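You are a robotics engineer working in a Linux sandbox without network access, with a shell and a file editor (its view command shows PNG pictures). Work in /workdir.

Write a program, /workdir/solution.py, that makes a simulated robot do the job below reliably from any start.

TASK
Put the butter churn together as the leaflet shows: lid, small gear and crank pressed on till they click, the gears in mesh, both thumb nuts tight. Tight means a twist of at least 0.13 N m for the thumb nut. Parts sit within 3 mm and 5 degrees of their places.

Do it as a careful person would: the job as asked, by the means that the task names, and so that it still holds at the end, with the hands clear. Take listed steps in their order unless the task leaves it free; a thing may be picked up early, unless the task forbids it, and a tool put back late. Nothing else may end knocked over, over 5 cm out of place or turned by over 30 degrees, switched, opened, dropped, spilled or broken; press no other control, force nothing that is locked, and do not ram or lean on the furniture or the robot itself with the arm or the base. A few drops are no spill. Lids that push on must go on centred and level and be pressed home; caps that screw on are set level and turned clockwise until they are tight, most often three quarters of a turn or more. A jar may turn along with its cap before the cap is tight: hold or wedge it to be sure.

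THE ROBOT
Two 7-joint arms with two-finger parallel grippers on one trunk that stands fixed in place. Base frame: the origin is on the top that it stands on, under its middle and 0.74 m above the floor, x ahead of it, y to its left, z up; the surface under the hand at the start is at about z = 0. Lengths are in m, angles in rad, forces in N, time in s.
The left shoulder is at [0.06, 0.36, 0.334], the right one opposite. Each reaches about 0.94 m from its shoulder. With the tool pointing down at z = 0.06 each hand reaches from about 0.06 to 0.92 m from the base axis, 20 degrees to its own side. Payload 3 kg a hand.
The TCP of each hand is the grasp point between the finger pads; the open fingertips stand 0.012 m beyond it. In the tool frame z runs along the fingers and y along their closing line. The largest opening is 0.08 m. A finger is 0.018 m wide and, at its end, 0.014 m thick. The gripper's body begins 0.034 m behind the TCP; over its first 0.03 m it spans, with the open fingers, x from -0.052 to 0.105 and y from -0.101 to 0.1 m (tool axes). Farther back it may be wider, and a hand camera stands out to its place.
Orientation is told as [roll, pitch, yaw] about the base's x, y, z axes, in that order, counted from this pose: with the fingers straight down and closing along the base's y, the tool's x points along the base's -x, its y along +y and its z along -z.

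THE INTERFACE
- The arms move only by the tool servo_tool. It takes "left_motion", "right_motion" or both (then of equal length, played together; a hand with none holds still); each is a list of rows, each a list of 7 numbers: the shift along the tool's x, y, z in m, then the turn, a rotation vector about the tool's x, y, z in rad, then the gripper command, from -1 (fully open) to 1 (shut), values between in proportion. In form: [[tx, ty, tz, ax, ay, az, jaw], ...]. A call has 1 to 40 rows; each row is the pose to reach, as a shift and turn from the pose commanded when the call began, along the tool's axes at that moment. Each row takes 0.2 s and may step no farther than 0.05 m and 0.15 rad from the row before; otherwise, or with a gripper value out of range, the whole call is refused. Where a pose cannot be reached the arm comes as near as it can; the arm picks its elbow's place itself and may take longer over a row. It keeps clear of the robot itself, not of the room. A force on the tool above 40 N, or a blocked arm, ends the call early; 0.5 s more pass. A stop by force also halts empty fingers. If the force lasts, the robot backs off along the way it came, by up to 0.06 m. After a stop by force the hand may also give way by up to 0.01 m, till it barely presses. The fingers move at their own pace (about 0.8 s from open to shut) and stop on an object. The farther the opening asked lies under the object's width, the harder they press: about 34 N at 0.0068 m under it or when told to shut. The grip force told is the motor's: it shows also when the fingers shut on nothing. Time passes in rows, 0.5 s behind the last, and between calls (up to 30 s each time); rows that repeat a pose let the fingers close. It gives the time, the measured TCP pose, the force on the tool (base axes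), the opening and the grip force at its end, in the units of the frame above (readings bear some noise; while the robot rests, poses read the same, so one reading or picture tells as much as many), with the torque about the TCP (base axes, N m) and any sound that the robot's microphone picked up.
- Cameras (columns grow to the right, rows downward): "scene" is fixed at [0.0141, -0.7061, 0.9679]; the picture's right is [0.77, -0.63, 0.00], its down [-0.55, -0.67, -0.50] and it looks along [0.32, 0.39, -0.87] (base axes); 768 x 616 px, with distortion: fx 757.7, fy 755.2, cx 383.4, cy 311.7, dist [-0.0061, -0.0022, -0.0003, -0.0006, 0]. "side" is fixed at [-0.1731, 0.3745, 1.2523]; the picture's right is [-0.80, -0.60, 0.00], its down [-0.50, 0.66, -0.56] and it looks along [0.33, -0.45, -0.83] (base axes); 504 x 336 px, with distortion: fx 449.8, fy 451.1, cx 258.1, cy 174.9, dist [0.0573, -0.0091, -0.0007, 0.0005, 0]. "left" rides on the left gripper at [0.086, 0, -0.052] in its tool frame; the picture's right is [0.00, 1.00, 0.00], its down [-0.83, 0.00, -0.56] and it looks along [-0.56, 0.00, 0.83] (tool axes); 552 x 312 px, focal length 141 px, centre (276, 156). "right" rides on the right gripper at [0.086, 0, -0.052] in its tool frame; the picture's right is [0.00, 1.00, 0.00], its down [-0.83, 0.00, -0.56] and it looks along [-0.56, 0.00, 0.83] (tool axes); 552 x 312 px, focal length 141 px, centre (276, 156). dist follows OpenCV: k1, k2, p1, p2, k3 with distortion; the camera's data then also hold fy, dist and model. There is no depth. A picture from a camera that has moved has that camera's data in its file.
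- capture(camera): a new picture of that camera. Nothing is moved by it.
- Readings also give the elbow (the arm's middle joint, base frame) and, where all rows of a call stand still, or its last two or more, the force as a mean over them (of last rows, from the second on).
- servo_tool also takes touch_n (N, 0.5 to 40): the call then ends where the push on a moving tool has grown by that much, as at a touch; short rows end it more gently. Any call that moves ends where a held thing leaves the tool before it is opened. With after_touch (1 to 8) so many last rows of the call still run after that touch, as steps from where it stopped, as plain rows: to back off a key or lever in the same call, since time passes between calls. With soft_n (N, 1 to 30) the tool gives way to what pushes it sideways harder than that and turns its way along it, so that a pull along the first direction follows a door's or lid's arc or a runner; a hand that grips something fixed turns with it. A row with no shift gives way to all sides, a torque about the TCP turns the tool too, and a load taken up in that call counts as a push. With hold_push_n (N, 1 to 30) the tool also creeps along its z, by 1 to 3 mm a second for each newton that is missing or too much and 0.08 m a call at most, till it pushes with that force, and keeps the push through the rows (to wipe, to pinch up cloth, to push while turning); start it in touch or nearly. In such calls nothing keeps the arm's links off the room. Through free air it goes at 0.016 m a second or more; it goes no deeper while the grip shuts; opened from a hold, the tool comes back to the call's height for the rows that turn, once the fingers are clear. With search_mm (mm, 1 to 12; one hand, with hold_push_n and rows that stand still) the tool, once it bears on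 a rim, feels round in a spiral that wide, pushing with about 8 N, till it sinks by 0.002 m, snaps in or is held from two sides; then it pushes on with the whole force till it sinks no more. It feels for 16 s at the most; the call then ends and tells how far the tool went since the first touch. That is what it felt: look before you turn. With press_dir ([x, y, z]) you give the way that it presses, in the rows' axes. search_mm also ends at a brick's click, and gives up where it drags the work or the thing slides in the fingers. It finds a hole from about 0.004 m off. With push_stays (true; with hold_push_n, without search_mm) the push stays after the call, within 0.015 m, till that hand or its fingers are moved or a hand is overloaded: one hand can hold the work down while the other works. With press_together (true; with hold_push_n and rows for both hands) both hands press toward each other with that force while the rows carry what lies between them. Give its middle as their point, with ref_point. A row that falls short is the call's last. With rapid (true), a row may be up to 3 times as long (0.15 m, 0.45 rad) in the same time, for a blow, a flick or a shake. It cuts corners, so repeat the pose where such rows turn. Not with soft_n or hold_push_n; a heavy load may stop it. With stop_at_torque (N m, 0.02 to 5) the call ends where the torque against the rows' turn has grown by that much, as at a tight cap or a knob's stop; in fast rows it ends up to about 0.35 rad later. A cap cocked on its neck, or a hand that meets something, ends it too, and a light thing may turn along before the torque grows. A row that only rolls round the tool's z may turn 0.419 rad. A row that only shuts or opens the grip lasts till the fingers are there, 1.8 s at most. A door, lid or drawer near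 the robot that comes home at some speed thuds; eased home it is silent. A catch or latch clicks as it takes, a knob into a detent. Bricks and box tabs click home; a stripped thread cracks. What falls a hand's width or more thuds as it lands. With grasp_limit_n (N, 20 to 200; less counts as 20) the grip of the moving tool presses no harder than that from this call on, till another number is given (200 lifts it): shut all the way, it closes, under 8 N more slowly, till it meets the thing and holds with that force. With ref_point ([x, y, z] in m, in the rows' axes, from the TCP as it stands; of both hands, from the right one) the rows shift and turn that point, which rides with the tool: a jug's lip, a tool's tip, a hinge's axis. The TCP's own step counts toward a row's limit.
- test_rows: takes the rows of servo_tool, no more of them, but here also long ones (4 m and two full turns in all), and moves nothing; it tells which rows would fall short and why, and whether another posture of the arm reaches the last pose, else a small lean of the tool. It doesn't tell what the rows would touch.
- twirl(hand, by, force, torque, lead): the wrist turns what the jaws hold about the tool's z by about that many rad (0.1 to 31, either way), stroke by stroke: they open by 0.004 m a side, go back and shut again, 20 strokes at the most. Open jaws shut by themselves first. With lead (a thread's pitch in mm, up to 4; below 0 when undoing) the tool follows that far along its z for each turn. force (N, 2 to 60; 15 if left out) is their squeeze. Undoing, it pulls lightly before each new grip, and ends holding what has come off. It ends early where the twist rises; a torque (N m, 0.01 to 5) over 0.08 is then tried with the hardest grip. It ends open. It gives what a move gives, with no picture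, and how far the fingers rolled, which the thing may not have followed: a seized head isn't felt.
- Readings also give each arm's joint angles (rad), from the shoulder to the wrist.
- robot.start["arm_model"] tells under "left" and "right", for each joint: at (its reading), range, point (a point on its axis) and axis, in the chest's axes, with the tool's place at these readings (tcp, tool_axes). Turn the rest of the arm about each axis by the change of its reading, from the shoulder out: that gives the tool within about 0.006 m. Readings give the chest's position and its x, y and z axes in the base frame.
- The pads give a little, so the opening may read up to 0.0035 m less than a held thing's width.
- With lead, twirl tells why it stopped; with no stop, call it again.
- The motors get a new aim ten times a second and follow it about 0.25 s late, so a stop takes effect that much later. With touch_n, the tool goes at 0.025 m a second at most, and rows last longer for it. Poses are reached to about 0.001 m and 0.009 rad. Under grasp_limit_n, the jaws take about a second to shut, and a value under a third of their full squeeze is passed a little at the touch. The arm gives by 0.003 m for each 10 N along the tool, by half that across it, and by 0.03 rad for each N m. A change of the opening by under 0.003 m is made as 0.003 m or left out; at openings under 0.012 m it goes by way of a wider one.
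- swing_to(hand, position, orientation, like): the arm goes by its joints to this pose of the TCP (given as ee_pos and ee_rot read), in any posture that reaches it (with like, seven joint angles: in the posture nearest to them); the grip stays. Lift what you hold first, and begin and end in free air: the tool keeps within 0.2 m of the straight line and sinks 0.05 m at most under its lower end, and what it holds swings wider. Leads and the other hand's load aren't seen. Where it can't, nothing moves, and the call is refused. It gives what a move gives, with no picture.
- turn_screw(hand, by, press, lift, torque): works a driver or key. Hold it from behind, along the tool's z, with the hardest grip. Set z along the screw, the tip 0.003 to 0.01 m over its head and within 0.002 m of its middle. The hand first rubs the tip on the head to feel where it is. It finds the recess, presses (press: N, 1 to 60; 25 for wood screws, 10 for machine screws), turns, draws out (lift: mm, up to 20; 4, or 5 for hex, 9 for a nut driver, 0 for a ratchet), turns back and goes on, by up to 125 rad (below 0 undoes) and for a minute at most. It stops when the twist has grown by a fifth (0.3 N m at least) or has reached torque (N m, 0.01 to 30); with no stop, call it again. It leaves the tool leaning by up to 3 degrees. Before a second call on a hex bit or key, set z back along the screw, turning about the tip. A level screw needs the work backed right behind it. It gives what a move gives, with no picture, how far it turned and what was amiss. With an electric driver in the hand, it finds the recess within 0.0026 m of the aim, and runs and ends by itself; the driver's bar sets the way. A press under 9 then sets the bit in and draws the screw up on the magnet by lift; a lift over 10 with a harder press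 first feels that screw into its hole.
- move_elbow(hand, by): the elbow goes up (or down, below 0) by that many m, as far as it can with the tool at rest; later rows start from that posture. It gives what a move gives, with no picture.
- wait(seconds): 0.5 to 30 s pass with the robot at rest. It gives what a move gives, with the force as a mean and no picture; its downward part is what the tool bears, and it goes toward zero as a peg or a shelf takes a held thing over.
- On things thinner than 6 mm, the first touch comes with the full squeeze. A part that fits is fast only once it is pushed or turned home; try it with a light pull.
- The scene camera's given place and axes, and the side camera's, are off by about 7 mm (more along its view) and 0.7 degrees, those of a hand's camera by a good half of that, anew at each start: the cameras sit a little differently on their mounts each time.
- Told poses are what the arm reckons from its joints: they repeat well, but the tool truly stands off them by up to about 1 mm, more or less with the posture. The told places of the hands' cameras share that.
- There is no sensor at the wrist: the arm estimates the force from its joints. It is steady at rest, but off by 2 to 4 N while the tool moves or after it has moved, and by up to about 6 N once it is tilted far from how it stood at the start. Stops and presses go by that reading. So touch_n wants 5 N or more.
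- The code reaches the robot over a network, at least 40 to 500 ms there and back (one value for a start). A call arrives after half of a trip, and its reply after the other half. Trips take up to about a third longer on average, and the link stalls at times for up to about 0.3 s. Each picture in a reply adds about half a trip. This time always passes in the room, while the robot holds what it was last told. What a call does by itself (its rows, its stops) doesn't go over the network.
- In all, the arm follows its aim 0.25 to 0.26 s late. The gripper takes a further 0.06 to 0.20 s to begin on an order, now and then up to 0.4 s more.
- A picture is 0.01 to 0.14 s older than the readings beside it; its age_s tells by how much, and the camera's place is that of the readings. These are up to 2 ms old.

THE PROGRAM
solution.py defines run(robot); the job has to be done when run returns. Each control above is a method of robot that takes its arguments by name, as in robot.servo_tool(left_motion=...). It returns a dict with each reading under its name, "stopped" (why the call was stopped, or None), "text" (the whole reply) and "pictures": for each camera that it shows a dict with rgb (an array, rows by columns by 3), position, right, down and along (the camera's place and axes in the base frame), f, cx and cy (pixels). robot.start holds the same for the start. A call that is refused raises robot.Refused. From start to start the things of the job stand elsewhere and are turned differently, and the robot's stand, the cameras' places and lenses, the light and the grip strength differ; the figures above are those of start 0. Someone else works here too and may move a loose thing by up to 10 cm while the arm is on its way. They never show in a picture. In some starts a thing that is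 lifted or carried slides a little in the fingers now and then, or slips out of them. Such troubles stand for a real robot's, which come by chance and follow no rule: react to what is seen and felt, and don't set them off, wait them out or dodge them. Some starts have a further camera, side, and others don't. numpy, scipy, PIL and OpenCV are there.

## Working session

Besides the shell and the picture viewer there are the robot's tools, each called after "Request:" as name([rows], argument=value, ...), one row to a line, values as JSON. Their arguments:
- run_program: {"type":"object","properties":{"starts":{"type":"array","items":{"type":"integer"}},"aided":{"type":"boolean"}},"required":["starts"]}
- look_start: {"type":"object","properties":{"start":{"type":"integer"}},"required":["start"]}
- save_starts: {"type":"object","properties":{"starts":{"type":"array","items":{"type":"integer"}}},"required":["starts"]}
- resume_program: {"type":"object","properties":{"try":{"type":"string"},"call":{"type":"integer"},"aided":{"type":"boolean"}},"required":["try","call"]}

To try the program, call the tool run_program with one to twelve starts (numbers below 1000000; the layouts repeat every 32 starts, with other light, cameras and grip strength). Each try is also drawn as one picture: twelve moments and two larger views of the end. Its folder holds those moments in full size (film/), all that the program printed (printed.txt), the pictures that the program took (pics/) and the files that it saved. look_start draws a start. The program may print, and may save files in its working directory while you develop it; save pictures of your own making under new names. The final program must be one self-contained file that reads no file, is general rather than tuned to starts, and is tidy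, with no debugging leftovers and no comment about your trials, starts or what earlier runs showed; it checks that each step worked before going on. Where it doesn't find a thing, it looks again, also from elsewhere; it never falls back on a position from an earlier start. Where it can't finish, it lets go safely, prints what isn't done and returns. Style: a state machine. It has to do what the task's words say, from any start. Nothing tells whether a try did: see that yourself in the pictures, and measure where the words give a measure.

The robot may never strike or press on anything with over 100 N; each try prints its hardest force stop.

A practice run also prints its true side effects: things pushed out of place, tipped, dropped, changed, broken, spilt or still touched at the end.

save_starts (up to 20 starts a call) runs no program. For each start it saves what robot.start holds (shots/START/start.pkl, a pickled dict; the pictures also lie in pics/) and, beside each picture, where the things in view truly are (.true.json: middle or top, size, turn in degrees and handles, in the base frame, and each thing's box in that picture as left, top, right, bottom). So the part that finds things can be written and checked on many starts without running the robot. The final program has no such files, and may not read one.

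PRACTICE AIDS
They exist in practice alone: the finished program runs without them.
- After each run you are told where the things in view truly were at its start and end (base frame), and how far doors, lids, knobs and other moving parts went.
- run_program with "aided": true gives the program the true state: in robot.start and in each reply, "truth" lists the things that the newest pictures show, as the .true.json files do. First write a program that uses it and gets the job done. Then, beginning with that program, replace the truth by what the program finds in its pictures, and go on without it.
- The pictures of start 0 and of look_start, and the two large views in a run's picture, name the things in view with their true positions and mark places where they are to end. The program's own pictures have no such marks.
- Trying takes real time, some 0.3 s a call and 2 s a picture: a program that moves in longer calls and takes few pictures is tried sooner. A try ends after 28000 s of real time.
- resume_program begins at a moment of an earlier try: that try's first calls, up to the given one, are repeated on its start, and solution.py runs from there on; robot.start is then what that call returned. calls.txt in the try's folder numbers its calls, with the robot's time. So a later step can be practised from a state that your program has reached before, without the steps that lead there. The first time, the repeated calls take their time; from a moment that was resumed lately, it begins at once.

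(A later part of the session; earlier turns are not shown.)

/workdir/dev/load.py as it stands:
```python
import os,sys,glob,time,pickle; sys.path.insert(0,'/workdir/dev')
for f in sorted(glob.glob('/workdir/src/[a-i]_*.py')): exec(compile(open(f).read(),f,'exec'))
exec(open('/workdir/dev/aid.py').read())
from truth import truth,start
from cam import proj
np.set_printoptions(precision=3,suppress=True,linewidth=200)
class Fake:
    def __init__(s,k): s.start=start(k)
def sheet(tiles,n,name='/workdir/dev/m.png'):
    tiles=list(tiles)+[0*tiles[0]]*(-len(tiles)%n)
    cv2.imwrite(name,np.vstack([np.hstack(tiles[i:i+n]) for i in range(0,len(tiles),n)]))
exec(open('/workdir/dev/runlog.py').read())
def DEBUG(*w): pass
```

```bash
cd /workdir && ls && ls src dev && wc -l src/*.py && cat dev/mk.sh dev/final.sh
```

```text
dev
pics
runs
shots
solution.py
src
start0
dev:
a.png
aid.py
b.png
ba.py
cal.py
cam.py
col.py
contacts.pkl
crops.py
ds.py
ed.py
ex1.py
ex10.py
ex11.py
ex12.py
ex13.py
ex14.py
ex15.py
ex2.py
ex3.py
ex4.py
ex5.py
ex6.py
ex7.py
ex8.py
ex9.py
feat.py
feat2.py
final.sh
fing.pkl
fing.py
fing2.py
fing3.py
fing4.py
fing5.py
fitmast.py
fitmast2.py
fitmast3.py
fitmast4.py
held.py
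kin.py
lay.py
lay2.py
lib0.py
load.py
logger.py
m.png
m0.png
m1.png
m2.png
m3.png
mast.py
meas.py
meas2.py
meas3.py
merit.py
merit2.py
merit3.py
merit4.py
mk.sh
mkds.py
mont.py
ov.py
phantom.py
pics.py
plantest.py
prof.py
prof2.py
pt.sh
rests.py
runlog.py
show.py
sim.py
src_028
src_033
stats.py
sv1.py
svtest.py
t1.py
t10.py
t11.py
t12.py
t13.py
t14.py
t15.py
t16.py
t17.py
t18.py
t19.py
t2.py
t20.py
t21.py
t22.py
t23.py
t24.py
t25.py
t26.py
t27.py
t28.py
t29.py
t3.py
t30.py
t31.py
t32.py
t33.py
t34.py
t35.py
t36.py
t37.py
t38.py
t39.py
t4.py
t40.py
t41.py
t42.py
t43.py
t5.py
t6.py
t7.py
t8.py
t9.py
tab.py
tab2.py
tab3.py
tables.pkl
tones.pkl
tones.py
truth.py

src:
a_head.py
b_shapes.py
c_kin.py
d_arm.py
e_room.py
f_plan.py
g_see.py
h_find.py
i_job.py
   101 src/a_head.py
   367 src/b_shapes.py
   123 src/c_kin.py
   116 src/d_arm.py
   220 src/e_room.py
   278 src/f_plan.py
   201 src/g_see.py
   371 src/h_find.py
   482 src/i_job.py
  2259 total
cd /workdir; cat src/[a-i]_*.py dev/logger.py > solution.py; python -m pyflakes solution.py 2>/dev/null || python -c "import ast;ast.parse(open('solution.py').read())"
cd /workdir; cat src/[a-i]_*.py | grep -v DEBUG > ${1:-solution.py}; python -c "import ast;ast.parse(open('${1:-solution.py}').read())"
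```

```bash
cd /workdir && cat src/i_job.py
```

```text
# ---------------------------------------------------------------- the job

class State(Enum):
    START = auto()
    SURVEY = auto()
    PLAN = auto()
    PICK = auto()
    DRAG = auto()
    STAGE = auto()
    AIM = auto()
    SEAT = auto()
    TURN_OVER = auto()
    PRESS = auto()
    MAKE_ROOM = auto()
    TIGHTEN = auto()
    CHECK = auto()
    REGRIP = auto()
    RECOVER = auto()
    FINISH = auto()
    END = auto()


class Job:
    """The state machine. Each state is the method of its name, which returns the next state.

    A part goes through PLAN, PICK, AIM, SEAT and CHECK, by way of DRAG if it is hard to get at, of STAGE if it must be
    stood up or passed to the other arm, and of PRESS or TIGHTEN if its step says so. Whatever goes wrong leads to
    RECOVER. Troubles are counted, and every state counts a little, so that the machine always comes to an end.
    """

    MOST_TROUBLES = 22
    IF_BLOCKED = {State.PICK: State.PLAN, State.AIM: State.AIM, State.STAGE: State.STAGE}
    TIGHT = 0.13
    PITCH = 1 * MM / (2 * np.pi)

    def __init__(self, robot):
        self.robot = robot
        self.room = Room([Arm(robot, name) for name in ("left", "right")])
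        self.eyes = Eyes(robot, self.room)
        self.planner = Planner(self.room)
        self.done = self.troubles = 0
        self.choice = self.lane = self.berth = self.last_berth = self.part = self.dropped = None
        self.turned = 0.0

    def run(self):
        state = State.START
        while state is not State.END and self.troubles < self.MOST_TROUBLES + 4:
            DEBUG("state", state.name, self.done)
            state = self.advance(state)
            self.troubles += 0.03
            if self.troubles >= self.MOST_TROUBLES and state not in (State.FINISH, State.END):
                state = State.RECOVER
        left = [step.kind.name for step in STEPS[self.done:]]
        print("Not done: " + ", ".join(left) if left else "The butter churn is put together.")

    def advance(self, state):
        """Carries out one state, and tells the next."""
        try:
            return getattr(self, state.name.lower())()
        except Blocked:
            DEBUG("blocked")
            self.troubles += 0.2
            return self.IF_BLOCKED.get(state, State.RECOVER)
        except (Trouble, self.robot.Refused) as trouble:
            print(f"{state.name.lower()}: {trouble}")
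            self.troubles += 1
            return State.RECOVER

    @property
    def step(self):
        return STEPS[self.done]

    @property
    def arm(self):
        return self.lane.arm

    def loose(self, kind):
        return [thing for thing in self.room.things if thing.kind is kind]

    def reach(self, lane):
        """Goes to the top of a lane. One that could not be reached is not chosen again."""
        self.room.barred.append(lane)
        self.room.travel(lane.arm, lane.posture)
        self.lane = lane
        lane.arm.move(lane.top)
        self.room.barred.pop()

    def rise(self):
        """Goes straight up to the height of the lane's top. Where the robot's own body bars that, it edges away."""
        arm = self.arm
        for _ in range(4):
            top = shift(z=max(self.lane.top[2, 3] - arm.pose[2, 3], 0)) @ arm.pose
            arm.play(arm.rows_to(top))
            if arm.miss(top) < 0.015:
                return
            poses = flat_moves((0, -3 * MM, 3 * MM), (0, -0.25, 0.25), arm.pose[:2, 3]) @ arm.pose
            postures, _ = arm.chain.solve(shift(z=0.025) @ poses, arm.posture)
            arm.play(arm.rows_to(poses[self.room.clearance(arm, postures).argmax()]))
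        raise Trouble(f"the {arm.name} arm does not get up")

    def seat_for(self, pose):
        """The step's place on the churn; a part that may be turned any way stays turned as it is."""
        seat = self.room.churn.pose @ self.step.pose()
        return seat if self.step.kind is BRIDGE else shift(*seat[:3, 3]) @ turn(z=heading(pose))

    def goal(self, rise=0.0):
        """The tool's pose with the held part that high above its place."""
        return shift(z=rise) @ self.seat_for(self.arm.pose @ self.arm.hold) @ inverse(self.arm.hold)

    def height(self):
        """How high the held part is above its place."""
        return (self.arm.pose @ self.arm.hold)[2, 3] - self.step.seat[2] * MM

    def caught(self):
        return self.height() > self.step.slack * MM

    def slide(self):
        """Looks how the part now sits in the fingers, and tells how far its foot has moved sideways."""
        before = self.arm.pose @ self.arm.hold
        self.eyes.measure_hold(self.arm, self.eyes.look(self.arm))
        return length((self.arm.pose @ self.arm.hold - before)[:2, 3])

    @contextmanager
    def part_on(self):
        """Takes the step's part for a piece of the churn, for a while."""
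        try:
            self.room.churn.kind = churn_after(self.done + 1)
            yield self.room.churn
        finally:
            self.room.churn.kind = churn_after(self.done)

    def track(self, view):
        """Follows the churn with the step's part on it, and tells whether it shows. Twisting a nut may turn it."""
        turns = np.array([0, -12, -24] if self.step.thread else [0]) * DEG
        with self.part_on() as churn:
            starts = [churn.turned(angle, self.part.centre) for angle in turns]
            shows = self.eyes.likeliest(churn, [view], starts, 8 * MM)[1] > Eyes.SEEN
        churn.pose = churn.pose if shows else starts[0]
        DEBUG("track", shows, ((self.seat_for(self.part.pose) - self.part.pose)[:2, 3] / MM).round(1), round(heading(churn.pose) / DEG, 1))
        self.part.pose = self.seat_for(self.part.pose)
        return shows

    def let_go(self):
        self.part = Thing(self.arm.load.kind, self.arm.pose @ self.arm.hold)
        self.arm.relax()
        self.arm.open(self.arm.grip.opening)

    def pinch(self, thing, pose):
        """Comes down to a thing and shuts the fingers, which draw it to their middle."""
        arm = self.arm
        arm.settle(shift(z=0.025) @ pose)
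        touched = arm.probe(pose, 9, 4 * MM)
        if arm.miss(pose) > (2.5 if touched else 4) * MM:
            raise Trouble(f"the hand did not get down to the {thing.kind.name}")
        arm.shut()

    def take(self, thing, grip, pose):
        """Pinches a thing, and makes sure that it is held by that grip."""
        arm = self.arm
        self.pinch(thing, pose)
        hold = inverse(arm.pose) @ thing.pose
        arm.hold, arm.grip = shift(y=-apply(hold, np.array(grip.point) * MM)[1]) @ hold, grip
        DEBUG("take", round(arm.gap / MM, 1), (arm.hold[:3, 3] / MM).round(1))
        if abs(arm.gap - grip.width * MM) > 2 * MM:
            raise Trouble(f"the fingers did not close on the {thing.kind.name}")
        arm.load = thing

    # ------------------------------------------------------------ states

    def start(self):
        """Raises the hands above everything, and finds the table; at a further try, with new pictures as well."""
        room = self.room
        for arm in room.arms:
            if arm.pose[2, 3] < 0.33:
                arm.move(shift(z=0.34 - arm.pose[2, 3]) @ arm.pose)
            arm.parked = arm.posture
        further = [self.eyes.look(arm) for arm in room.arms if self.troubles]
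        room.table = find_table(self.eyes.first + further, room.arms)
        for arm in room.arms[::-1]:
            room.park(arm, room.table.pose[:3, 3])
        return State.SURVEY

    def survey(self):
        """Finds all things. If the step's part is missing after a visit to the churn, it may have stayed there."""
        room, churn = self.room, churn_after(self.done)
        missing = self.eyes.survey(kinds_after(self.done))
        stayed = self.last_berth and self.step.kind in missing
        if stayed and churn in missing:
            churn, missing = churn_after(self.done + 1), self.eyes.find(kinds_after(self.done + 1))
        DEBUG("mounts", [arm.mount for arm in self.room.arms])
        DEBUG("survey", str([kind.name for kind in missing]), [(t.kind.name, t.pose) for t in self.room.things])
        if LEAFLET in missing or churn in missing:
            raise Trouble("the jar or the leaflet was not found")
        room.churn = self.loose(churn)[0]
        room.churn.kind, room.churn.margin = churn_after(self.done), 2 * MM
        if stayed:
            self.berth = self.last_berth
            return State.REGRIP
        return State.PLAN

    def plan(self):
        """Chooses the arm and the grasp for the next part."""
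        if self.done == len(STEPS):
            return State.FINISH
        if not self.loose(self.step.kind):
            self.troubles += 2
            raise Trouble(f"the {self.step.kind.name} was not found")
        self.choice = self.planner.choose(self.step, self.loose(self.step.kind))
        self.berth, self.turned = None, 0.0
        self.choice.lane.arm.sounds = ""
        return State.PICK

    def pick(self):
        """Goes to the part, looks at it from above and again from close by, and lifts it."""
        thing, grip, lane = self.choice.thing, self.choice.grip, self.choice.lane
        lane.arm.open(grip.opening)
        self.reach(lane)
        planned = thing.pose
        if not self.eyes.review(self.arm, thing):
            return State.PLAN
        for _ in range(3):
            self.arm.move(shift(z=HOVER) @ follow(lane.pose, grip, planned, thing.pose))
            view = self.eyes.look(self.arm)
            way = self.eyes.locate(thing, view)
            if way > 8 * MM or self.dropped is thing.kind is BRIDGE and self.eyes.other_side_up(thing, view):
                self.rise()
                return State.PLAN
            if way < 2.5 * MM:
                break
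        if thing.kind in (NUT, SMALL_GEAR):  # DEBUG
            DEBUG("gearlike", thing.kind.name, round(self.eyes.gear_like(thing, [view]), 2))
        lane.pose = follow(lane.pose, grip, planned, thing.pose)
        if grip.rough:
            return State.DRAG
        try:
            self.take(thing, grip, lane.pose)
        except Trouble:
            self.eyes.doubt(thing, view)
            raise
        self.room.things.remove(thing)
        self.rise()
        return State.AIM if self.choice.direct else State.STAGE

    def drag(self):
        """Slides a part that can't be taken where it is into the open, and looks how it lies there."""
        arm, thing, pose = self.arm, self.choice.thing, self.lane.pose
        self.pinch(thing, pose)
        arm.probe(self.choice.slide @ pose, 12, 5 * MM)
        thing.pose = shift(*(arm.pose - pose)[:2, 3]) @ thing.pose
        arm.open(self.choice.grip.opening)
        self.rise()
        self.eyes.locate(thing, self.eyes.look(arm))
        return State.PLAN

    def stage(self):
        """Stands the held part up where it can be taken for its step."""
        arm = self.arm
        self.eyes.measure_hold(arm, self.eyes.look(arm))
        lane = self.planner.way_on(self.step, arm)
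        self.reach(lane)
        if not self.eyes.review(arm, None):
            return State.STAGE
        self.set_down(lane.pose)
        self.part.pose = self.part.kind.settle(self.part.pose)[0]
        self.room.things.append(self.part)
        self.rise()
        return State.PLAN

    def set_down(self, pose):
        self.arm.move(shift(z=0.025) @ pose)
        if not self.arm.probe(shift(z=-0.012) @ pose, 6, 2 * MM):
            raise Trouble("the table was not felt under the part")
        self.let_go()

    def aim(self):
        """Brings the held part over its place, by looking at both in the same picture."""
        arm, step, churn = self.arm, self.step, self.room.churn
        lane = self.planner.fitting(arm, step, arm.grip, arm.hold)
        if lane is None:
            return State.STAGE
        self.reach(lane)
        self.berth = self.last_berth = lane
        if not self.eyes.review(arm, churn):
            return State.AIM
        rise = (step.entry - step.seat[2]) * MM + LOOK_RISE
        for _ in range(3):
            arm.settle(self.goal(rise))
            view = self.eyes.look(arm)
            self.eyes.measure_hold(arm, view)
            if self.eyes.locate(churn, view) > 8 * MM:
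                self.rise()
                return State.AIM
            DEBUG("aim", ((self.goal(rise) - arm.pose)[:3, 3] / MM).round(1))
            if arm.miss(self.goal(rise)) < 1.5 * MM:
                arm.settle(self.goal(rise - 0.01))
                return State.SEAT
        raise Trouble(f"the {step.kind.name} does not stay put in the fingers")

    def seat(self):
        """Lowers the part. Where it catches on the way, the hand feels round for the hole, or rocks it into mesh.

        The lid gives the churn its heading, and feeling round may drag the churn along.
        """
        arm, step, churn = self.arm, self.step, self.room.churn
        if step.kind is LID:
            churn.pose = shift(*churn.pose[:3, 3]) @ turn(z=heading(arm.pose @ arm.hold))
        rock = [(0, 0, 0, 0, 0, angle) for angle in 0.05 * np.r_[1:4, 4:-4:-1, -4:1]]
        for attempt, width in enumerate((4, 4, 6, 8, None)):
            arm.probe(shift(z=-self.height() - 7 * MM) @ arm.pose, 10, 2.5 * MM)
            DEBUG("seat", step.kind.name, round(self.height() / MM, 1), round(arm.push))
            slide = self.slide() if self.caught() and not attempt else 0.0
            if self.height() < -5 * MM:
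                self.berth = None
                raise Trouble(f"the churn is not under the {step.kind.name}")
            if step.thread and not self.turned and self.height() < 2 * MM:
                return State.TURN_OVER
            if not self.caught():
                churn.pose = shift(*(arm.pose - self.goal())[:2, 3]) @ churn.pose
                return State.PRESS if step.clicks else State.TIGHTEN if step.thread else State.CHECK
            if slide > 2 * MM:
                self.rise()
                return State.AIM
            if step.kind is LARGE_GEAR and self.height() < 12 * MM:
                arm.play(rock, hold_push_n=6)
            elif width:
                arm.play([np.zeros(6)] * 3, hold_push_n=6, search_mm=width)
            arm.relax()
        raise Trouble(f"the {step.kind.name} does not go on")

    def turn_over(self):
        """A nut that slides down its post without meeting the thread is upside down; it goes back to the table."""
        arm = self.arm
        arm.hold = inverse(arm.pose) @ self.seat_for(arm.pose @ arm.hold) @ NUT.rests[-1]
        self.berth = self.last_berth = None
        self.rise()
        return State.STAGE

    def press(self):
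        """Presses ever harder till the click is heard."""
        arm = self.arm
        for force in (28, 35, 39):
            if "snap" not in arm.sounds:
                arm.relax()
                arm.probe(shift(z=-0.02) @ arm.pose, force, MM)
                DEBUG("press", round(self.height() / MM, 1), round(arm.push), arm.sounds)
        if "snap" not in arm.sounds:
            raise Trouble(f"the {self.step.kind.name} did not click")
        return State.MAKE_ROOM if self.step.kind is LID else State.CHECK

    def make_room(self):
        """Slides the churn a little by its lid, if a part stands too close beside it to be taken."""
        arm, churn = self.arm, self.room.churn
        arm.relax()
        slide, before = self.planner.way_out(arm), arm.pose
        if slide is not None:
            arm.probe(slide @ before, 15, 4 * MM)
            churn.pose = shift(*(arm.pose - before)[:2, 3]) @ churn.pose
        return State.CHECK

    def tighten(self):
        """Turns the nut in long strokes while it runs free, then in short ones till they keep ending in a firm twist.

        One reading of the twist is too rough to go by, so what the readings exceed a tight twist by is added up.
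        """
        arm, sweep, thread = self.arm, min(self.lane.sweep, 4.9), self.step.thread * MM / self.PITCH
        self.let_go()
        yaw = heading(arm.pose @ DOWN)
        excess, twist, stopped, mark = 0.0, 0.0, False, self.turned
        while excess < 2 * self.TIGHT:
            if self.turned > 1.6 * thread:
                raise Trouble("the thumb nut does not get tight")
            free = 0 if stopped or excess or twist > 0.75 * self.TIGHT else 0.88 * thread - self.turned
            angle = min(sweep, free) if free > 0.4 else 0.15 if twist > 1.5 * self.TIGHT else 0.35
            self.track(self.eyes.look(arm))
            start = grasp_pose(Thing(NUT, shift(z=1.5 * MM) @ self.part.pose), arm.grip, yaw, 0.0)
            arm.settle(start @ turn(z=self.turned - mark))
            if self.turned - mark + angle > sweep:
                arm.roll(mark - self.turned)
                arm.settle(start)
                mark = self.turned
            if free > 0.4:
                twist, stopped = self.stroke(angle, 0.3, 4 * MM, stop_at_torque=0.22)
            else:
                twist, stopped = self.stroke(angle, 0.075, 9.5 * MM)
            excess = max(excess + min(twist - self.TIGHT, 1.5 * self.TIGHT), 0)
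        return State.CHECK

    def stroke(self, angle, pace, depth, **options):
        """Shuts the fingers, bears down so that the jar stays put, rolls the hand and lets go.

        Tells the twist that the fingers held at the end, and whether the stroke was cut short. The reading has an
        error that changes with every move of the arm, so the twist is what it loses as the fingers open.
        """
        arm, before = self.arm, self.arm.posture[6]
        down = [(0, 0, z, 0, 0, 0, 0.0) for z in np.linspace(0, depth, int(depth / 0.003) + 1)]
        rolls = [(0, 0, depth, 0, 0, roll) for roll in np.linspace(0, angle, int(angle / pace) + 2)[1:]]
        stopped = arm.play(down + rolls, **options)
        self.turned += abs(arm.posture[6] - before)
        gap, twist = arm.gap, arm.twist
        DEBUG("push", round(arm.push), round(arm.pose[2, 3] / MM, 1))
        arm.open(arm.grip.opening)
        twist -= arm.twist
        DEBUG("stroke", round(self.turned, 1), stopped, round(twist, 2), round(gap / MM, 1), round(arm.pose[2, 3] / MM, 1))
        if not stopped:
            arm.play([(0, 0, -depth, 0, 0, 0)])
        if abs(gap - arm.grip.width * MM) > 2 * MM:
            raise Trouble("the thumb nut is not between the fingers")
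        return twist, stopped

    def inspect(self):
        """Looks at the churn from above the part's place, and tells how high the part sits there."""
        view = self.eyes.look(self.arm)
        height = self.eyes.height_of(self.part, view) if self.track(view) else None
        if height is None:
            raise Trouble(f"the {self.step.kind.name} does not show in its place")
        return height

    def check(self):
        """Lets go, and looks whether the part sits in its place."""
        if self.arm.load:
            self.let_go()
        self.arm.move(shift(z=0.04) @ self.arm.pose)
        if self.inspect() > 2.8 * MM:
            raise Trouble(f"the {self.step.kind.name} sits too high")
        self.rise()
        self.done, self.berth, self.last_berth = self.done + 1, None, None
        self.room.churn.kind, self.room.barred = churn_after(self.done), []
        return State.PLAN

    def regrip(self):
        """Takes hold again of a part that may have stayed on the churn; a round one from whichever side is best."""
        arm, berth, self.berth = self.berth.arm, self.berth, None
        arm.open(arm.grip.opening)
        self.reach(berth)
        with self.part_on() as churn:
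            self.eyes.locate(churn, self.eyes.look(arm))
        if self.step.kind is LID:
            arm.hold = inverse(arm.pose) @ shift(*(arm.pose @ arm.hold)[:3, 3]) @ turn(z=heading(churn.pose))
        elif not self.step.kind.symmetry:
            berth = self.planner.fitting(arm, self.step, arm.grip, arm.hold) or berth
            self.reach(berth)
        self.part = Thing(self.step.kind, self.seat_for(arm.pose @ arm.hold))
        arm.move(self.goal(0.06))
        height = max(self.inspect(), 0.0)
        self.part.pose = shift(z=height) @ self.part.pose
        self.berth = berth
        self.take(self.part, arm.grip, self.goal(height))
        return State.SEAT

    def recover(self):
        """Frees the hand: a part that is nearly home stays there, any other goes back to where it was taken."""
        if self.lane:
            arm = self.arm
            arm.note(self.robot.wait(seconds=1.0))
            if arm.load and arm.gap < 3 * MM:
                self.dropped, arm.load = arm.load.kind, None
            else:
                self.room.barred.append(self.lane)
            if arm.load and not (self.berth and self.height() < 8 * MM):
                arm.grip, self.berth = replace(arm.grip, width=arm.gap / MM), None
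                self.rise()
                self.reach(self.choice.lane)
                self.set_down(self.choice.lane.pose)
            arm.open(arm.opening or arm.gap + SPARE)
            self.rise()
            self.lane = None
        if self.troubles >= self.MOST_TROUBLES or self.done == len(STEPS):
            return State.FINISH
        return State.REGRIP if self.berth else State.SURVEY if self.room.table else State.START

    def finish(self):
        """Takes the hands well away; they are above everything as it is."""
        for arm in self.room.arms:
            with suppress(Blocked):
                self.room.swing(arm, arm.parked)
        return State.END


def run(robot):
    Job(robot).run()
```

```bash
cd /workdir && cat src/a_head.py src/d_arm.py src/e_room.py
```

```text
"""Puts the butter churn together with two arms, from what their cameras show.

Lengths are in metres, angles in radians, poses are 4 x 4 matrices in the base frame.
The tables of shapes are written in millimetres.
"""
from contextlib import contextmanager, suppress
from copy import copy
from dataclasses import dataclass, replace
from enum import Enum, auto
from functools import cache, cached_property
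from itertools import product
from operator import itemgetter

import cv2
import numpy as np
from scipy.spatial.distance import cdist
from scipy.spatial.transform import Rotation

MM = 1e-3
DEG = np.pi / 180
first = itemgetter(0)


class Trouble(Exception):
    """A step did not work out; the state machine decides what to do about it."""


class Blocked(Trouble):
    """There is no clear way to where an arm was to go; it has not set out."""


# ---------------------------------------------------------------- poses

def shift(x=0.0, y=0.0, z=0.0):
    pose = np.eye(4)
    pose[:3, 3] = x, y, z
    return pose


def turn(x=0.0, y=0.0, z=0.0):
    pose = np.eye(4)
    pose[:3, :3] = cv2.Rodrigues(np.array([x, y, z], float))[0]
    return pose


def inverse(pose):
    return np.linalg.inv(pose)


def apply(pose, points):
    return np.asarray(points) @ pose[:3, :3].T + pose[:3, 3]


def rotvec(pose):
    return Rotation.from_matrix(pose[..., :3, :3]).as_rotvec()


def heading(pose):
    return np.arctan2(pose[1, 0], pose[0, 0])


def tilt(pose):
    return np.arccos(np.clip(pose[2, 2], -1, 1))


def about(point, move):
    """A move that is given about a point, as a move in the base frame."""
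    return shift(*point) @ move @ shift(*np.negative(point))


def wrap(angle):
    return (angle + np.pi) % (2 * np.pi) - np.pi


def length(vectors):
    return np.sqrt(np.einsum("...i,...i", vectors, vectors))


def unit(vectors):
    return vectors / np.maximum(length(vectors), 1e-12)[..., None]


def grid(*axes):
    return np.stack(np.meshgrid(*axes, indexing="ij"), -1).reshape(-1, len(axes))


def beads(start, end, radius, count):
    """A row of spheres (x, y, z, radius)."""
    return np.c_[np.linspace(start, end, count), np.full(count, radius)]


DOWN = turn(y=np.pi)
ROUND = np.arange(0, 360, 15) * DEG
OUTWARDS = np.c_[np.cos(ROUND), np.sin(ROUND), 0 * ROUND]


def pointing(x, y, z, yaw, lean=0.0):
    """The tool's pose, fingers down; a lean above zero raises the hand's camera."""
    return shift(x, y, z) @ turn(z=yaw) @ turn(y=lean) @ DOWN


# ---------------------------------------------------------------- moving one arm

class Arm:
    """One arm's readings and its plain motions. An opening of zero tells the fingers to shut."""

    GIVE = 0.3 * MM

    def __init__(self, robot, name):
        self.robot, self.name = robot, name
        self.chain = Chain(robot.start["arm_model"][name], np.array(robot.start["chest position"]))
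        self.opening = 0.08
        self.load = self.hold = self.grip = None
        self.mount = np.eye(4)
        self.sounds, self.trail = "", []
        self.note(robot.start)
        self.parked = self.posture

    def note(self, reply):
        self.pose = shift(*reply[f"{self.name}_ee_pos"])
        self.pose[:3, :3] = Rotation.from_euler("xyz", reply[f"{self.name}_ee_rot"]).as_matrix() @ DOWN[:3, :3]
        self.posture = np.array(reply[f"{self.name}_joint angles"])
        self.gap = reply[f"{self.name}_finger_gap"]
        self.push = reply[f"{self.name}_wrist_force"][2]
        self.twist = reply[f"{self.name}_moment"][2]
        self.sounds += " ".join(line for line in reply["text"].splitlines() if "heard" in line)

    def carried(self):
        """Spheres that fill the hand and its load, in the tool's frame."""
        if self.load is None:
            return hand_spheres(self.gap)
        spheres = self.load.kind.spheres()
        return np.vstack([hand_spheres(self.gap), np.c_[apply(self.hold, spheres[:, :3]), spheres[:, 3]]])

    def body(self, posture, opening):
        centres, radii = self.chain.spheres(posture, hand_spheres(opening))
        return Thing(Shape(Balls(np.c_[centres[0], radii])), np.eye(4), 0.024)

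    def holds(self):
        return self.load is not None and abs(self.gap - self.grip.width * MM) < 3 * MM

    def check(self, reply, may_stop=False):
        """Takes the readings, and tells whether the call ended early."""
        self.note(reply)
        if self.load is not None and not self.holds():
            raise Trouble(f"the {self.load.kind.name} is no longer held as it was taken")
        if reply["stopped"] and not may_stop:
            raise Trouble(reply["stopped"])
        return bool(reply["stopped"])

    def play(self, rows, **options):
        """Rows of a shift, a turn and, if it is to change, the opening."""
        motion = []
        for row in rows:
            self.opening = row[6] if len(row) > 6 else self.opening
            motion.append([float(value) for value in (*row[:6], np.clip(1 - self.opening / 0.04, -1, 1))])
        return self.check(self.robot.servo_tool(**{f"{self.name}_motion": motion}, **options), bool(options))

    def rows_to(self, target, pace=0.045):
        step = inverse(self.pose) @ target
        row = np.r_[step[:3, 3], rotvec(step)]
        count = min(int(max(length(row[:3]) / pace, length(row[3:]) / 0.14)) + 1, 39)
        return [row * (k + 1) / count for k in range(count)]

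    def miss(self, target):
        step = inverse(self.pose) @ target
        return max(length(step[:3, 3]), 0.06 * length(rotvec(step)))

    def move(self, target):
        self.play(self.rows_to(target))
        if self.miss(target) > 0.015:
            raise Trouble(f"the {self.name} arm fell short")

    def settle(self, target):
        """Moves till the hand stands still at the very pose."""
        for _ in range(3):
            rows = self.rows_to(target, 0.03)
            self.play(rows + rows[-1:])
            if self.miss(target) < 0.9 * MM:
                return
        if self.miss(target) > 2 * MM:
            raise Trouble(f"the {self.name} arm fell short")

    def probe(self, target, force, pace):
        """Moves gently, and tells whether it touched something on the way."""
        return self.play(self.rows_to(target, pace), touch_n=force)

    def roll(self, angle):
        self.play([(0, 0, 0, 0, 0, each) for each in np.linspace(0, angle, int(abs(angle) / 0.41) + 2)[1:]])

    def relax(self):
        """Takes back the push that a pressing call leaves."""
        if self.push > 4:
            self.play([np.r_[-self.GIVE * self.push * -self.pose[2, :3], 0, 0, 0]])

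    def open(self, opening):
        self.load = None
        self.play([(0, 0, 0, 0, 0, 0, opening)])

    def shut(self):
        self.play([(0, 0, 0, 0, 0, 0, 0.0)])

    def swing(self, posture):
        """Goes by the joints, in stretches short enough to keep to the straight way between postures."""
        count = int(np.abs(posture - self.posture)[:6].max() / 1.2) + 1
        for goal in np.linspace(self.posture, posture, count + 1)[1:]:
            pose = self.chain.tool(goal)[0]
            angles = Rotation.from_matrix((pose @ DOWN)[:3, :3]).as_euler("xyz")
            try:
                self.check(self.robot.swing_to(hand=self.name, position=pose[:3, 3].tolist(),
                                               orientation=angles.tolist(), like=goal.tolist()))
            except self.robot.Refused:
                self.follow(self.chain.tool(np.linspace(self.posture, goal, 4)[1:]))

    def follow(self, poses):
        for pose in poses:
            self.move(pose)


# ---------------------------------------------------------------- the room, and ways through it

@dataclass
class Lane:
    """A clear way straight down to a pose of the tool, from the posture at its top."""
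    arm: Arm
    pose: np.ndarray
    top: np.ndarray
    posture: np.ndarray
    cost: float = 0.0
    index: int = 0
    sweep: float = 0.0


class Room:
    """What stands where. Till that is known, the arms keep above a floor as high as the tallest thing."""

    TRAVEL_MARGIN = 0.012
    FLOOR_MARGIN = 0.008

    def __init__(self, arms):
        self.arms = arms
        self.mast = Thing(MAST, np.eye(4))
        self.fixtures = [self.mast] + [Thing(PEDESTAL, arm.chain.foot, 0.027) for arm in arms]
        self.table = self.churn = None
        self.things = []
        self.floor = LEAFLET_HEIGHT
        self.leeway = 0.0
        self.barred = []

    def other(self, arm):
        return self.arms[1 - self.arms.index(arm)]

    def walls(self):
        """Planes behind the table and beside it, each as its normal and its distance."""
        depth, width = self.table.kind.bounds.high[:2]
        ahead, left, middle = self.table.pose[:3, [0, 1, 3]].T
        gaps = (ahead, depth + 0.02), (left, width + 0.15), (-left, width + 0.15)
        return [(normal, normal @ middle + gap) for normal, gap in gaps]

    def headroom(self, centres, radii):
        """How much room each of a hand's spheres leaves above the table."""
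        margins = self.FLOOR_MARGIN * (np.arange(len(radii)) >= FINGER_SPHERES) - self.leeway * (radii > 0.015)
        return centres[:, 2] - radii - margins

    def clearance(self, arm, postures, opening=None, alone=False):
        """How much room each posture leaves beyond all margins.

        With an opening, that is for the empty hand and the other arm parked; without, for both arms as they are now.
        An arm that is alone need not mind the other.
        """
        other = self.other(arm)
        body = other.body(other.parked, 0.08) if opening else other.body(other.posture, other.gap)
        centres, radii = arm.chain.spheres(postures, hand_spheres(opening) if opening else arm.carried())
        links = len(arm.chain.link_spheres)
        room = centres[..., 2] - self.floor - self.FLOOR_MARGIN
        room[:, links:links + FINGER_SPHERES] += self.FLOOR_MARGIN
        room[:, :Chain.NEAR_SPHERES] = np.inf
        for normal, offset in self.walls():
            room = np.minimum(room, offset - centres @ normal)
        for thing in self.things + self.fixtures + [body] * (not alone):
            part = np.s_[:, Chain.NEAR_SPHERES if thing.pose is arm.chain.foot else 0:]
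            distances = thing.kind.distance(thing.pose, centres[part], radii[part[1]] + thing.margin + 0.03)
            room[part] = np.minimum(room[part], distances - thing.margin)
        room[:, :Chain.SHOULDER_SPHERES] += self.TRAVEL_MARGIN
        return (room - radii + self.leeway * (radii > 0.015)).min(1)

    def lanes(self, arm, poses, opening, need, height, swivel=0.0):
        """The lanes to those poses that are clear for the needed rise; they go up to the height if they can."""
        poses = np.array(poses)
        postures = arm.chain.guess(poses, swivel)
        tops, room, slack = poses.copy(), np.full(len(poses), 0.015), np.full(len(poses), 0.5)
        usable, rising = np.ones(len(poses), bool), np.arange(len(poses))
        most = max(need, height - poses[0, 2, 3])
        for rise in np.unique(np.r_[np.arange(0, need, 0.022), np.arange(need, most - 0.02, 0.04), need, most]):
            if not len(rising):
                break
            targets = shift(z=rise) @ poses[rising]
            found, good = arm.chain.solve(targets, postures[rising])
            good &= arm.chain.slack(found) > 0.07
            left = np.full(len(rising), -1.0)
            if good.any():
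                left[good] = self.clearance(arm, found[good], opening)
            good &= left > 0
            usable[rising[~good]] &= rise > need
            rising = rising[good]
            postures[rising], tops[rising] = found[good], targets[good]
            room[rising] = np.minimum(room[rising], left[good] + (0.004 if rise == 0 else 0))
            slack[rising] = np.minimum(slack[rising], arm.chain.slack(found[good]))
        costs = (0.15 * np.abs(postures - arm.posture).max(1) - 100 * room - 2 * slack + abs(swivel)
                 + 8 * np.maximum(height - tops[:, 2, 3], 0))
        usable &= self.setbacks(arm, postures) < 2
        return [Lane(arm, poses[k], tops[k], postures[k], costs[k], k) for k in np.flatnonzero(usable)]

    def setbacks(self, arm, postures):
        """How often things have gone wrong in such postures; it counts double if the hand was rolled alike, too."""
        alike = [np.abs(postures - lane.posture) < 0.2 for lane in self.barred if lane.arm is arm]
        return sum(joints[:, :6].all(1) * (1 + joints[:, 6]) for joints in alike)

    def park(self, arm, busy):
        """Chooses a high posture that keeps the arm away from the middle, and from the other at a busy place."""
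        column = np.vstack([beads((0, 0, -0.07), (0, 0, -0.07), 0.1, 1), hand_spheres(0.08)[-4:]])
        other = self.other(arm).chain
        poses = np.array([pointing(*busy[:2], z, 0.0) for z in (0.1, 0.2, 0.3)])
        working, good = other.solve(poses, other.guess(poses, 0.0))
        postures = arm.chain.all_round((0.3, 0.42, 0.54), (0.45, 0.62), ROUND[[0, 6]])
        below = arm.chain.tool(postures)[:, :3, 3] * (1, 1, 0)
        postures = postures[self.table.kind.distance(self.table.pose, below) < 0.4]
        centres, radii = arm.chain.spheres(postures, column)
        crowding = sum(np.exp(-length(centres - (x, 0.0, 0.5)) / 0.15).sum(1) for x in (0.0, 0.35))
        crowding += 0.1 * np.abs(postures[:, 0])
        for posture in working[good]:
            others, sizes = other.spheres(posture, column)
            gaps = length(centres[:, :, None] - others) - radii[:, None] - sizes
            crowding += np.exp(-gaps / 0.03).sum((1, 2))
        x, y = (self.table.pose - arm.chain.foot)[:2, 3]
        for posture in postures[crowding.argsort()]:
            way = np.linspace(np.r_[arm.chain.sense * np.arctan2(y, x), posture[1:]], posture, 30)
            if (self.clearance(arm, posture, 0.08)[0] > self.TRAVEL_MARGIN
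                    and self.clearance(arm, way, 0.08, alone=True).min() > self.TRAVEL_MARGIN):
                arm.parked = posture
                return

    def swing(self, arm, goal):
        if np.abs(goal - arm.posture).max() > 0.3 or arm.miss(arm.chain.tool(goal)[0]) > 0.01:
            for posture in Route(self, arm, goal).postures():
                arm.trail.append(arm.posture)
                arm.swing(posture)

    def travel(self, arm, goal):
        """Parks the other arm and takes this one to a posture."""
        other = self.other(arm)
        try:
            self.swing(other, other.parked)
        except Blocked:
            self.swing(arm, arm.parked)
            self.swing(other, other.parked)
        self.swing(arm, goal)


class Route:
    """A clear way by the joints from where an arm is to a goal. Near an end, as much room as that end has will do."""

    LEVERS = np.array([0.7, 0.7, 0.4, 0.5, 0.25, 0.3, 0.13])
    random = np.random.default_rng(0)

    def __init__(self, room, arm, goal):
        self.room, self.arm = room, arm
        self.ends = np.array([arm.posture, goal])
        self.room_at_ends = room.clearance(arm, self.ends)

    def span(self, start, goal):
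        """About how far the arm sweeps between postures."""
        return np.abs(goal - start) @ self.LEVERS

    def free(self, postures):
        wanted = (self.room_at_ends + 0.05 * self.span(postures[:, None], self.ends)).min(1) - 0.003
        return self.room.clearance(self.arm, postures) > np.minimum(wanted, Room.TRAVEL_MARGIN)

    def towards(self, start, goal):
        """The goal itself if the straight way there is free, else the last free posture on it."""
        postures = np.linspace(start, goal, int(self.span(start, goal) / 0.035) + 3)
        for k in range(0, len(postures) - 1, 16):
            free = self.free(postures[k + 1:k + 17])
            if not free.all():
                return postures[k + free.argmin()]
        return goal

    def clear(self, start, goal):
        return self.towards(start, goal) is goal

    def waypoints(self):
        """Free postures to go by, high up all round the shoulder or near the ends; least detour first."""
        chain = self.arm.chain
        high = chain.all_round((0.33, 0.48, 0.62), (0.34, 0.48), [0.0])
        scatter = self.random.normal(size=(300, 7)) * np.linspace(0.1, 0.6, 300)[:, None]
        found = np.vstack([np.vstack([np.c_[high[:, :6], np.full(len(high), end[6])], end + scatter])
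                           for end in self.ends])
        found = found[(chain.slack(found) > 0.05) & (chain.tool(found)[:, 2, 2] < -0.5) & self.free(found)]
        return found[np.argsort((self.span(found[:, None], self.ends) ** 2).sum(1))]

    def grow(self, waypoints):
        """Trees of ways grow from both ends, first back along the arm's trail and then at random, till they meet."""
        chain, trees = self.arm.chain, [[[end]] for end in self.ends]
        for posture in self.arm.trail[:-9:-1]:
            way = trees[0][-1]
            trees[0].append(way + [self.towards(way[-1], posture)])
        for k in range(2400):
            order = trees[::(-1) ** k]
            seeds, spread = ([way[-1] for way in order[0]], 0.4) if k % 4 < 2 else ([*self.ends, *waypoints], 0.2)
            aim = seeds[self.random.integers(len(seeds))] + spread * self.random.normal(size=7)
            aim = np.clip(aim, chain.low + 0.05, chain.high - 0.05)
            for tree in order:
                way = tree[self.span(np.array([way[-1] for way in tree]), aim).argmin()]
                reached = self.towards(way[-1], aim)
                if reached is not aim and self.span(way[-1], reached) < 0.03:
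                    break
                tree.append(way + [reached])
                if reached is aim and tree is order[1]:
                    return trees[0][-1] + trees[1][-1][-2::-1]
                aim = reached
        raise Blocked(f"no clear way for the {self.arm.name} arm")

    def shorten(self, way):
        """What is needed of a way, without its first posture."""
        far = next(k for k in range(len(way) - 1, 0, -1) if k == 1 or self.clear(way[0], way[k]))
        return [way[far]] + (self.shorten(way[far:]) if far < len(way) - 1 else [])

    def postures(self):
        """The way straight there, by one waypoint, or else by as many as it takes."""
        start, goal = self.ends
        if self.clear(start, goal):
            return [goal]
        waypoints = self.waypoints()
        for via in waypoints[:150]:
            if self.clear(start, via) and self.clear(via, goal):
                return [via, goal]
        return self.shorten(self.grow(waypoints))
```

```bash
cd /workdir && export OMP_NUM_THREADS=1 && bash dev/mk.sh && head -50 dev/sim.py && (timeout 500 python -u dev/sim.py 5 2>&1 | tail -20)
```

```text
exec(open('/workdir/dev/load.py').read())
import show
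RGB={'pale':(200,190,185),'steel':(170,170,175),'wood':(205,155,105),'brass':(190,135,35),'red':(165,25,30),'green':(60,90,65),'black':(22,24,28),None:(150,140,120)}
class Sim:
    class Refused(Exception): pass
    def __init__(s,k,events=()):
        s.start=dict(start(k)); s.A={n:Arm(s,n) for n in ('left','right')}; s.T=[true_thing(t) for t in truth(k)]; s.t=0; s.n=0; s.events=dict(events); s.lifts=0
        cx,cy,yaw,hx,hy=pickle.load(open('/workdir/dev/tables.pkl','rb'))[k]; s.table=Thing(Shape(Block((-hx/MM,hx/MM),(-hy/MM,hy/MM),(-30,0))),shift(cx,cy)@turn(z=yaw))
        s.seat={n:inverse(a.pose)@View(s.start['pictures'][n],Room(list(s.A.values())),a).told for n,a in s.A.items()}; s.held={n:None for n in s.A}; s.on=[]; s.prog={}; s.jar=[t for t in s.T if t.kind is JAR][0]; s.heard=''; s.tw=0; s.warned=set()
        for a in s.A.values(): a.pose=a.chain.tool(a.posture)[0]
    def reply(s,stopped=None):
        s.n+=1; r={'stopped':stopped,'text':s.heard,'t':s.t}; s.heard=''
        for n,a in s.A.items(): r.update({n+'_ee_pos':a.pose[:3,3],n+'_ee_rot':Rotation.from_matrix((a.pose@DOWN)[:3,:3]).as_euler('xyz'),n+'_joint angles':a.posture,n+'_finger_gap':a.gap,n+'_wrist_force':[0,0,0],n+'_moment':[0,0,s.tw]})
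        s.tw=0; return r
    def put(s,n,q):
        a=s.A[n]; a.posture=q; a.pose=a.chain.tool(q)[0]; h=s.held[n]
        if h: h[0].pose=a.pose@h[1]
        c,r=a.chain.spheres(q,hand_spheres(a.gap))
        for t in s.T:
            d=(t.kind.distance(t.pose,c[0],0.1)-r).min()
            if not(h and h[0] is t) and d<-0.003 and t not in s.warned: s.warned.add(t); print(f' [HIT {t.kind.name} {d*1e3:.0f} c{s.n}]',end='')
    def swing_to(s,hand,like,**k):
        a=s.A[hand]; s.t+=0.7+np.abs(like-a.posture).max()/0.7
        for q in np.linspace(a.posture,like,8): s.put(hand,q)
        h=s.held[hand]
        if h and s.events.get(s.lifts):
            ev=s.events.pop(s.lifts); print(f' [{ev[0]} {h[0].kind.name}]',end='')
            if ev[0]=='drop':
                h[0].pose=shift(*h[2][:2,3]+(0.015,0.01))@turn(z=1.0)@h[0].kind.rests[min(ev[1],len(h[0].kind.rests)-1)]; s.held[hand]=None; a.gap=0
            if ev[0]=='slide': s.held[hand]=(h[0],shift(ev[1],0,ev[2])@h[1],h[2]); s.put(hand,a.posture)
        return s.reply()
    def support(s,th):
        p=th.pose[:3,3]; d=length(p[:2]-s.jar.pose[:2,3])
        if d>0.06 and th.kind is not CRANK or d>0.045: return p[2]-min((apply(th.pose,v)[:,2].min() for v in th.kind.samples.values()))+0.002 if not th.upright else 0,None
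        st=STEPS[len([t for t in s.on if t is not th])]; lid=[t for t in s.T if t.kind is LID][0]; base=shift(*s.jar.pose[:3,3])@turn(z=heading(lid.pose))
        e=length((base@st.pose())[:2,3]-p[:2])
        return ((st.seat[2]+st.thread*(1-min(s.prog.get(th,0),38)/38))*MM,st) if e<0.002 else (st.entry*MM,None)
    def servo_tool(s,touch_n=None,stop_at_torque=None,**k):
        n='left' if 'left_motion' in k else 'right'; a=s.A[n]; P=a.pose; last=np.zeros(6); rows=k[n+'_motion']; s.t+=0.7
        assert 1<=len(rows)<=40
        for row in map(np.array,rows):
            d=row[:6]-last; last=row[:6]; s.t+=0.2
            assert length(d[:3])<=0.05 and length(d[3:])<=(0.419 if length(d[:5])<1e-9 else 0.15),d
            T=P@shift(*row[:3])@turn(*row[3:6]); h=s.held[n]; stop=None; want=(1-row[6])*0.04
            if h and want>a.gap:
                z,st=s.support(h[0]); s.held[n]=None
                if st: s.on+=[h[0]]*(h[0] not in s.on)
                else: h[0].pose=shift(*h[0].pose[:2,3])@turn(z=heading(h[0].pose))@(np.eye(4) if h[0].pose[2,2]>0.85 else h[0].kind.rests[1])
                h=None
            if not h:
5: The butter churn is put together.
   calls 597 sim 789 cpu 233
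```

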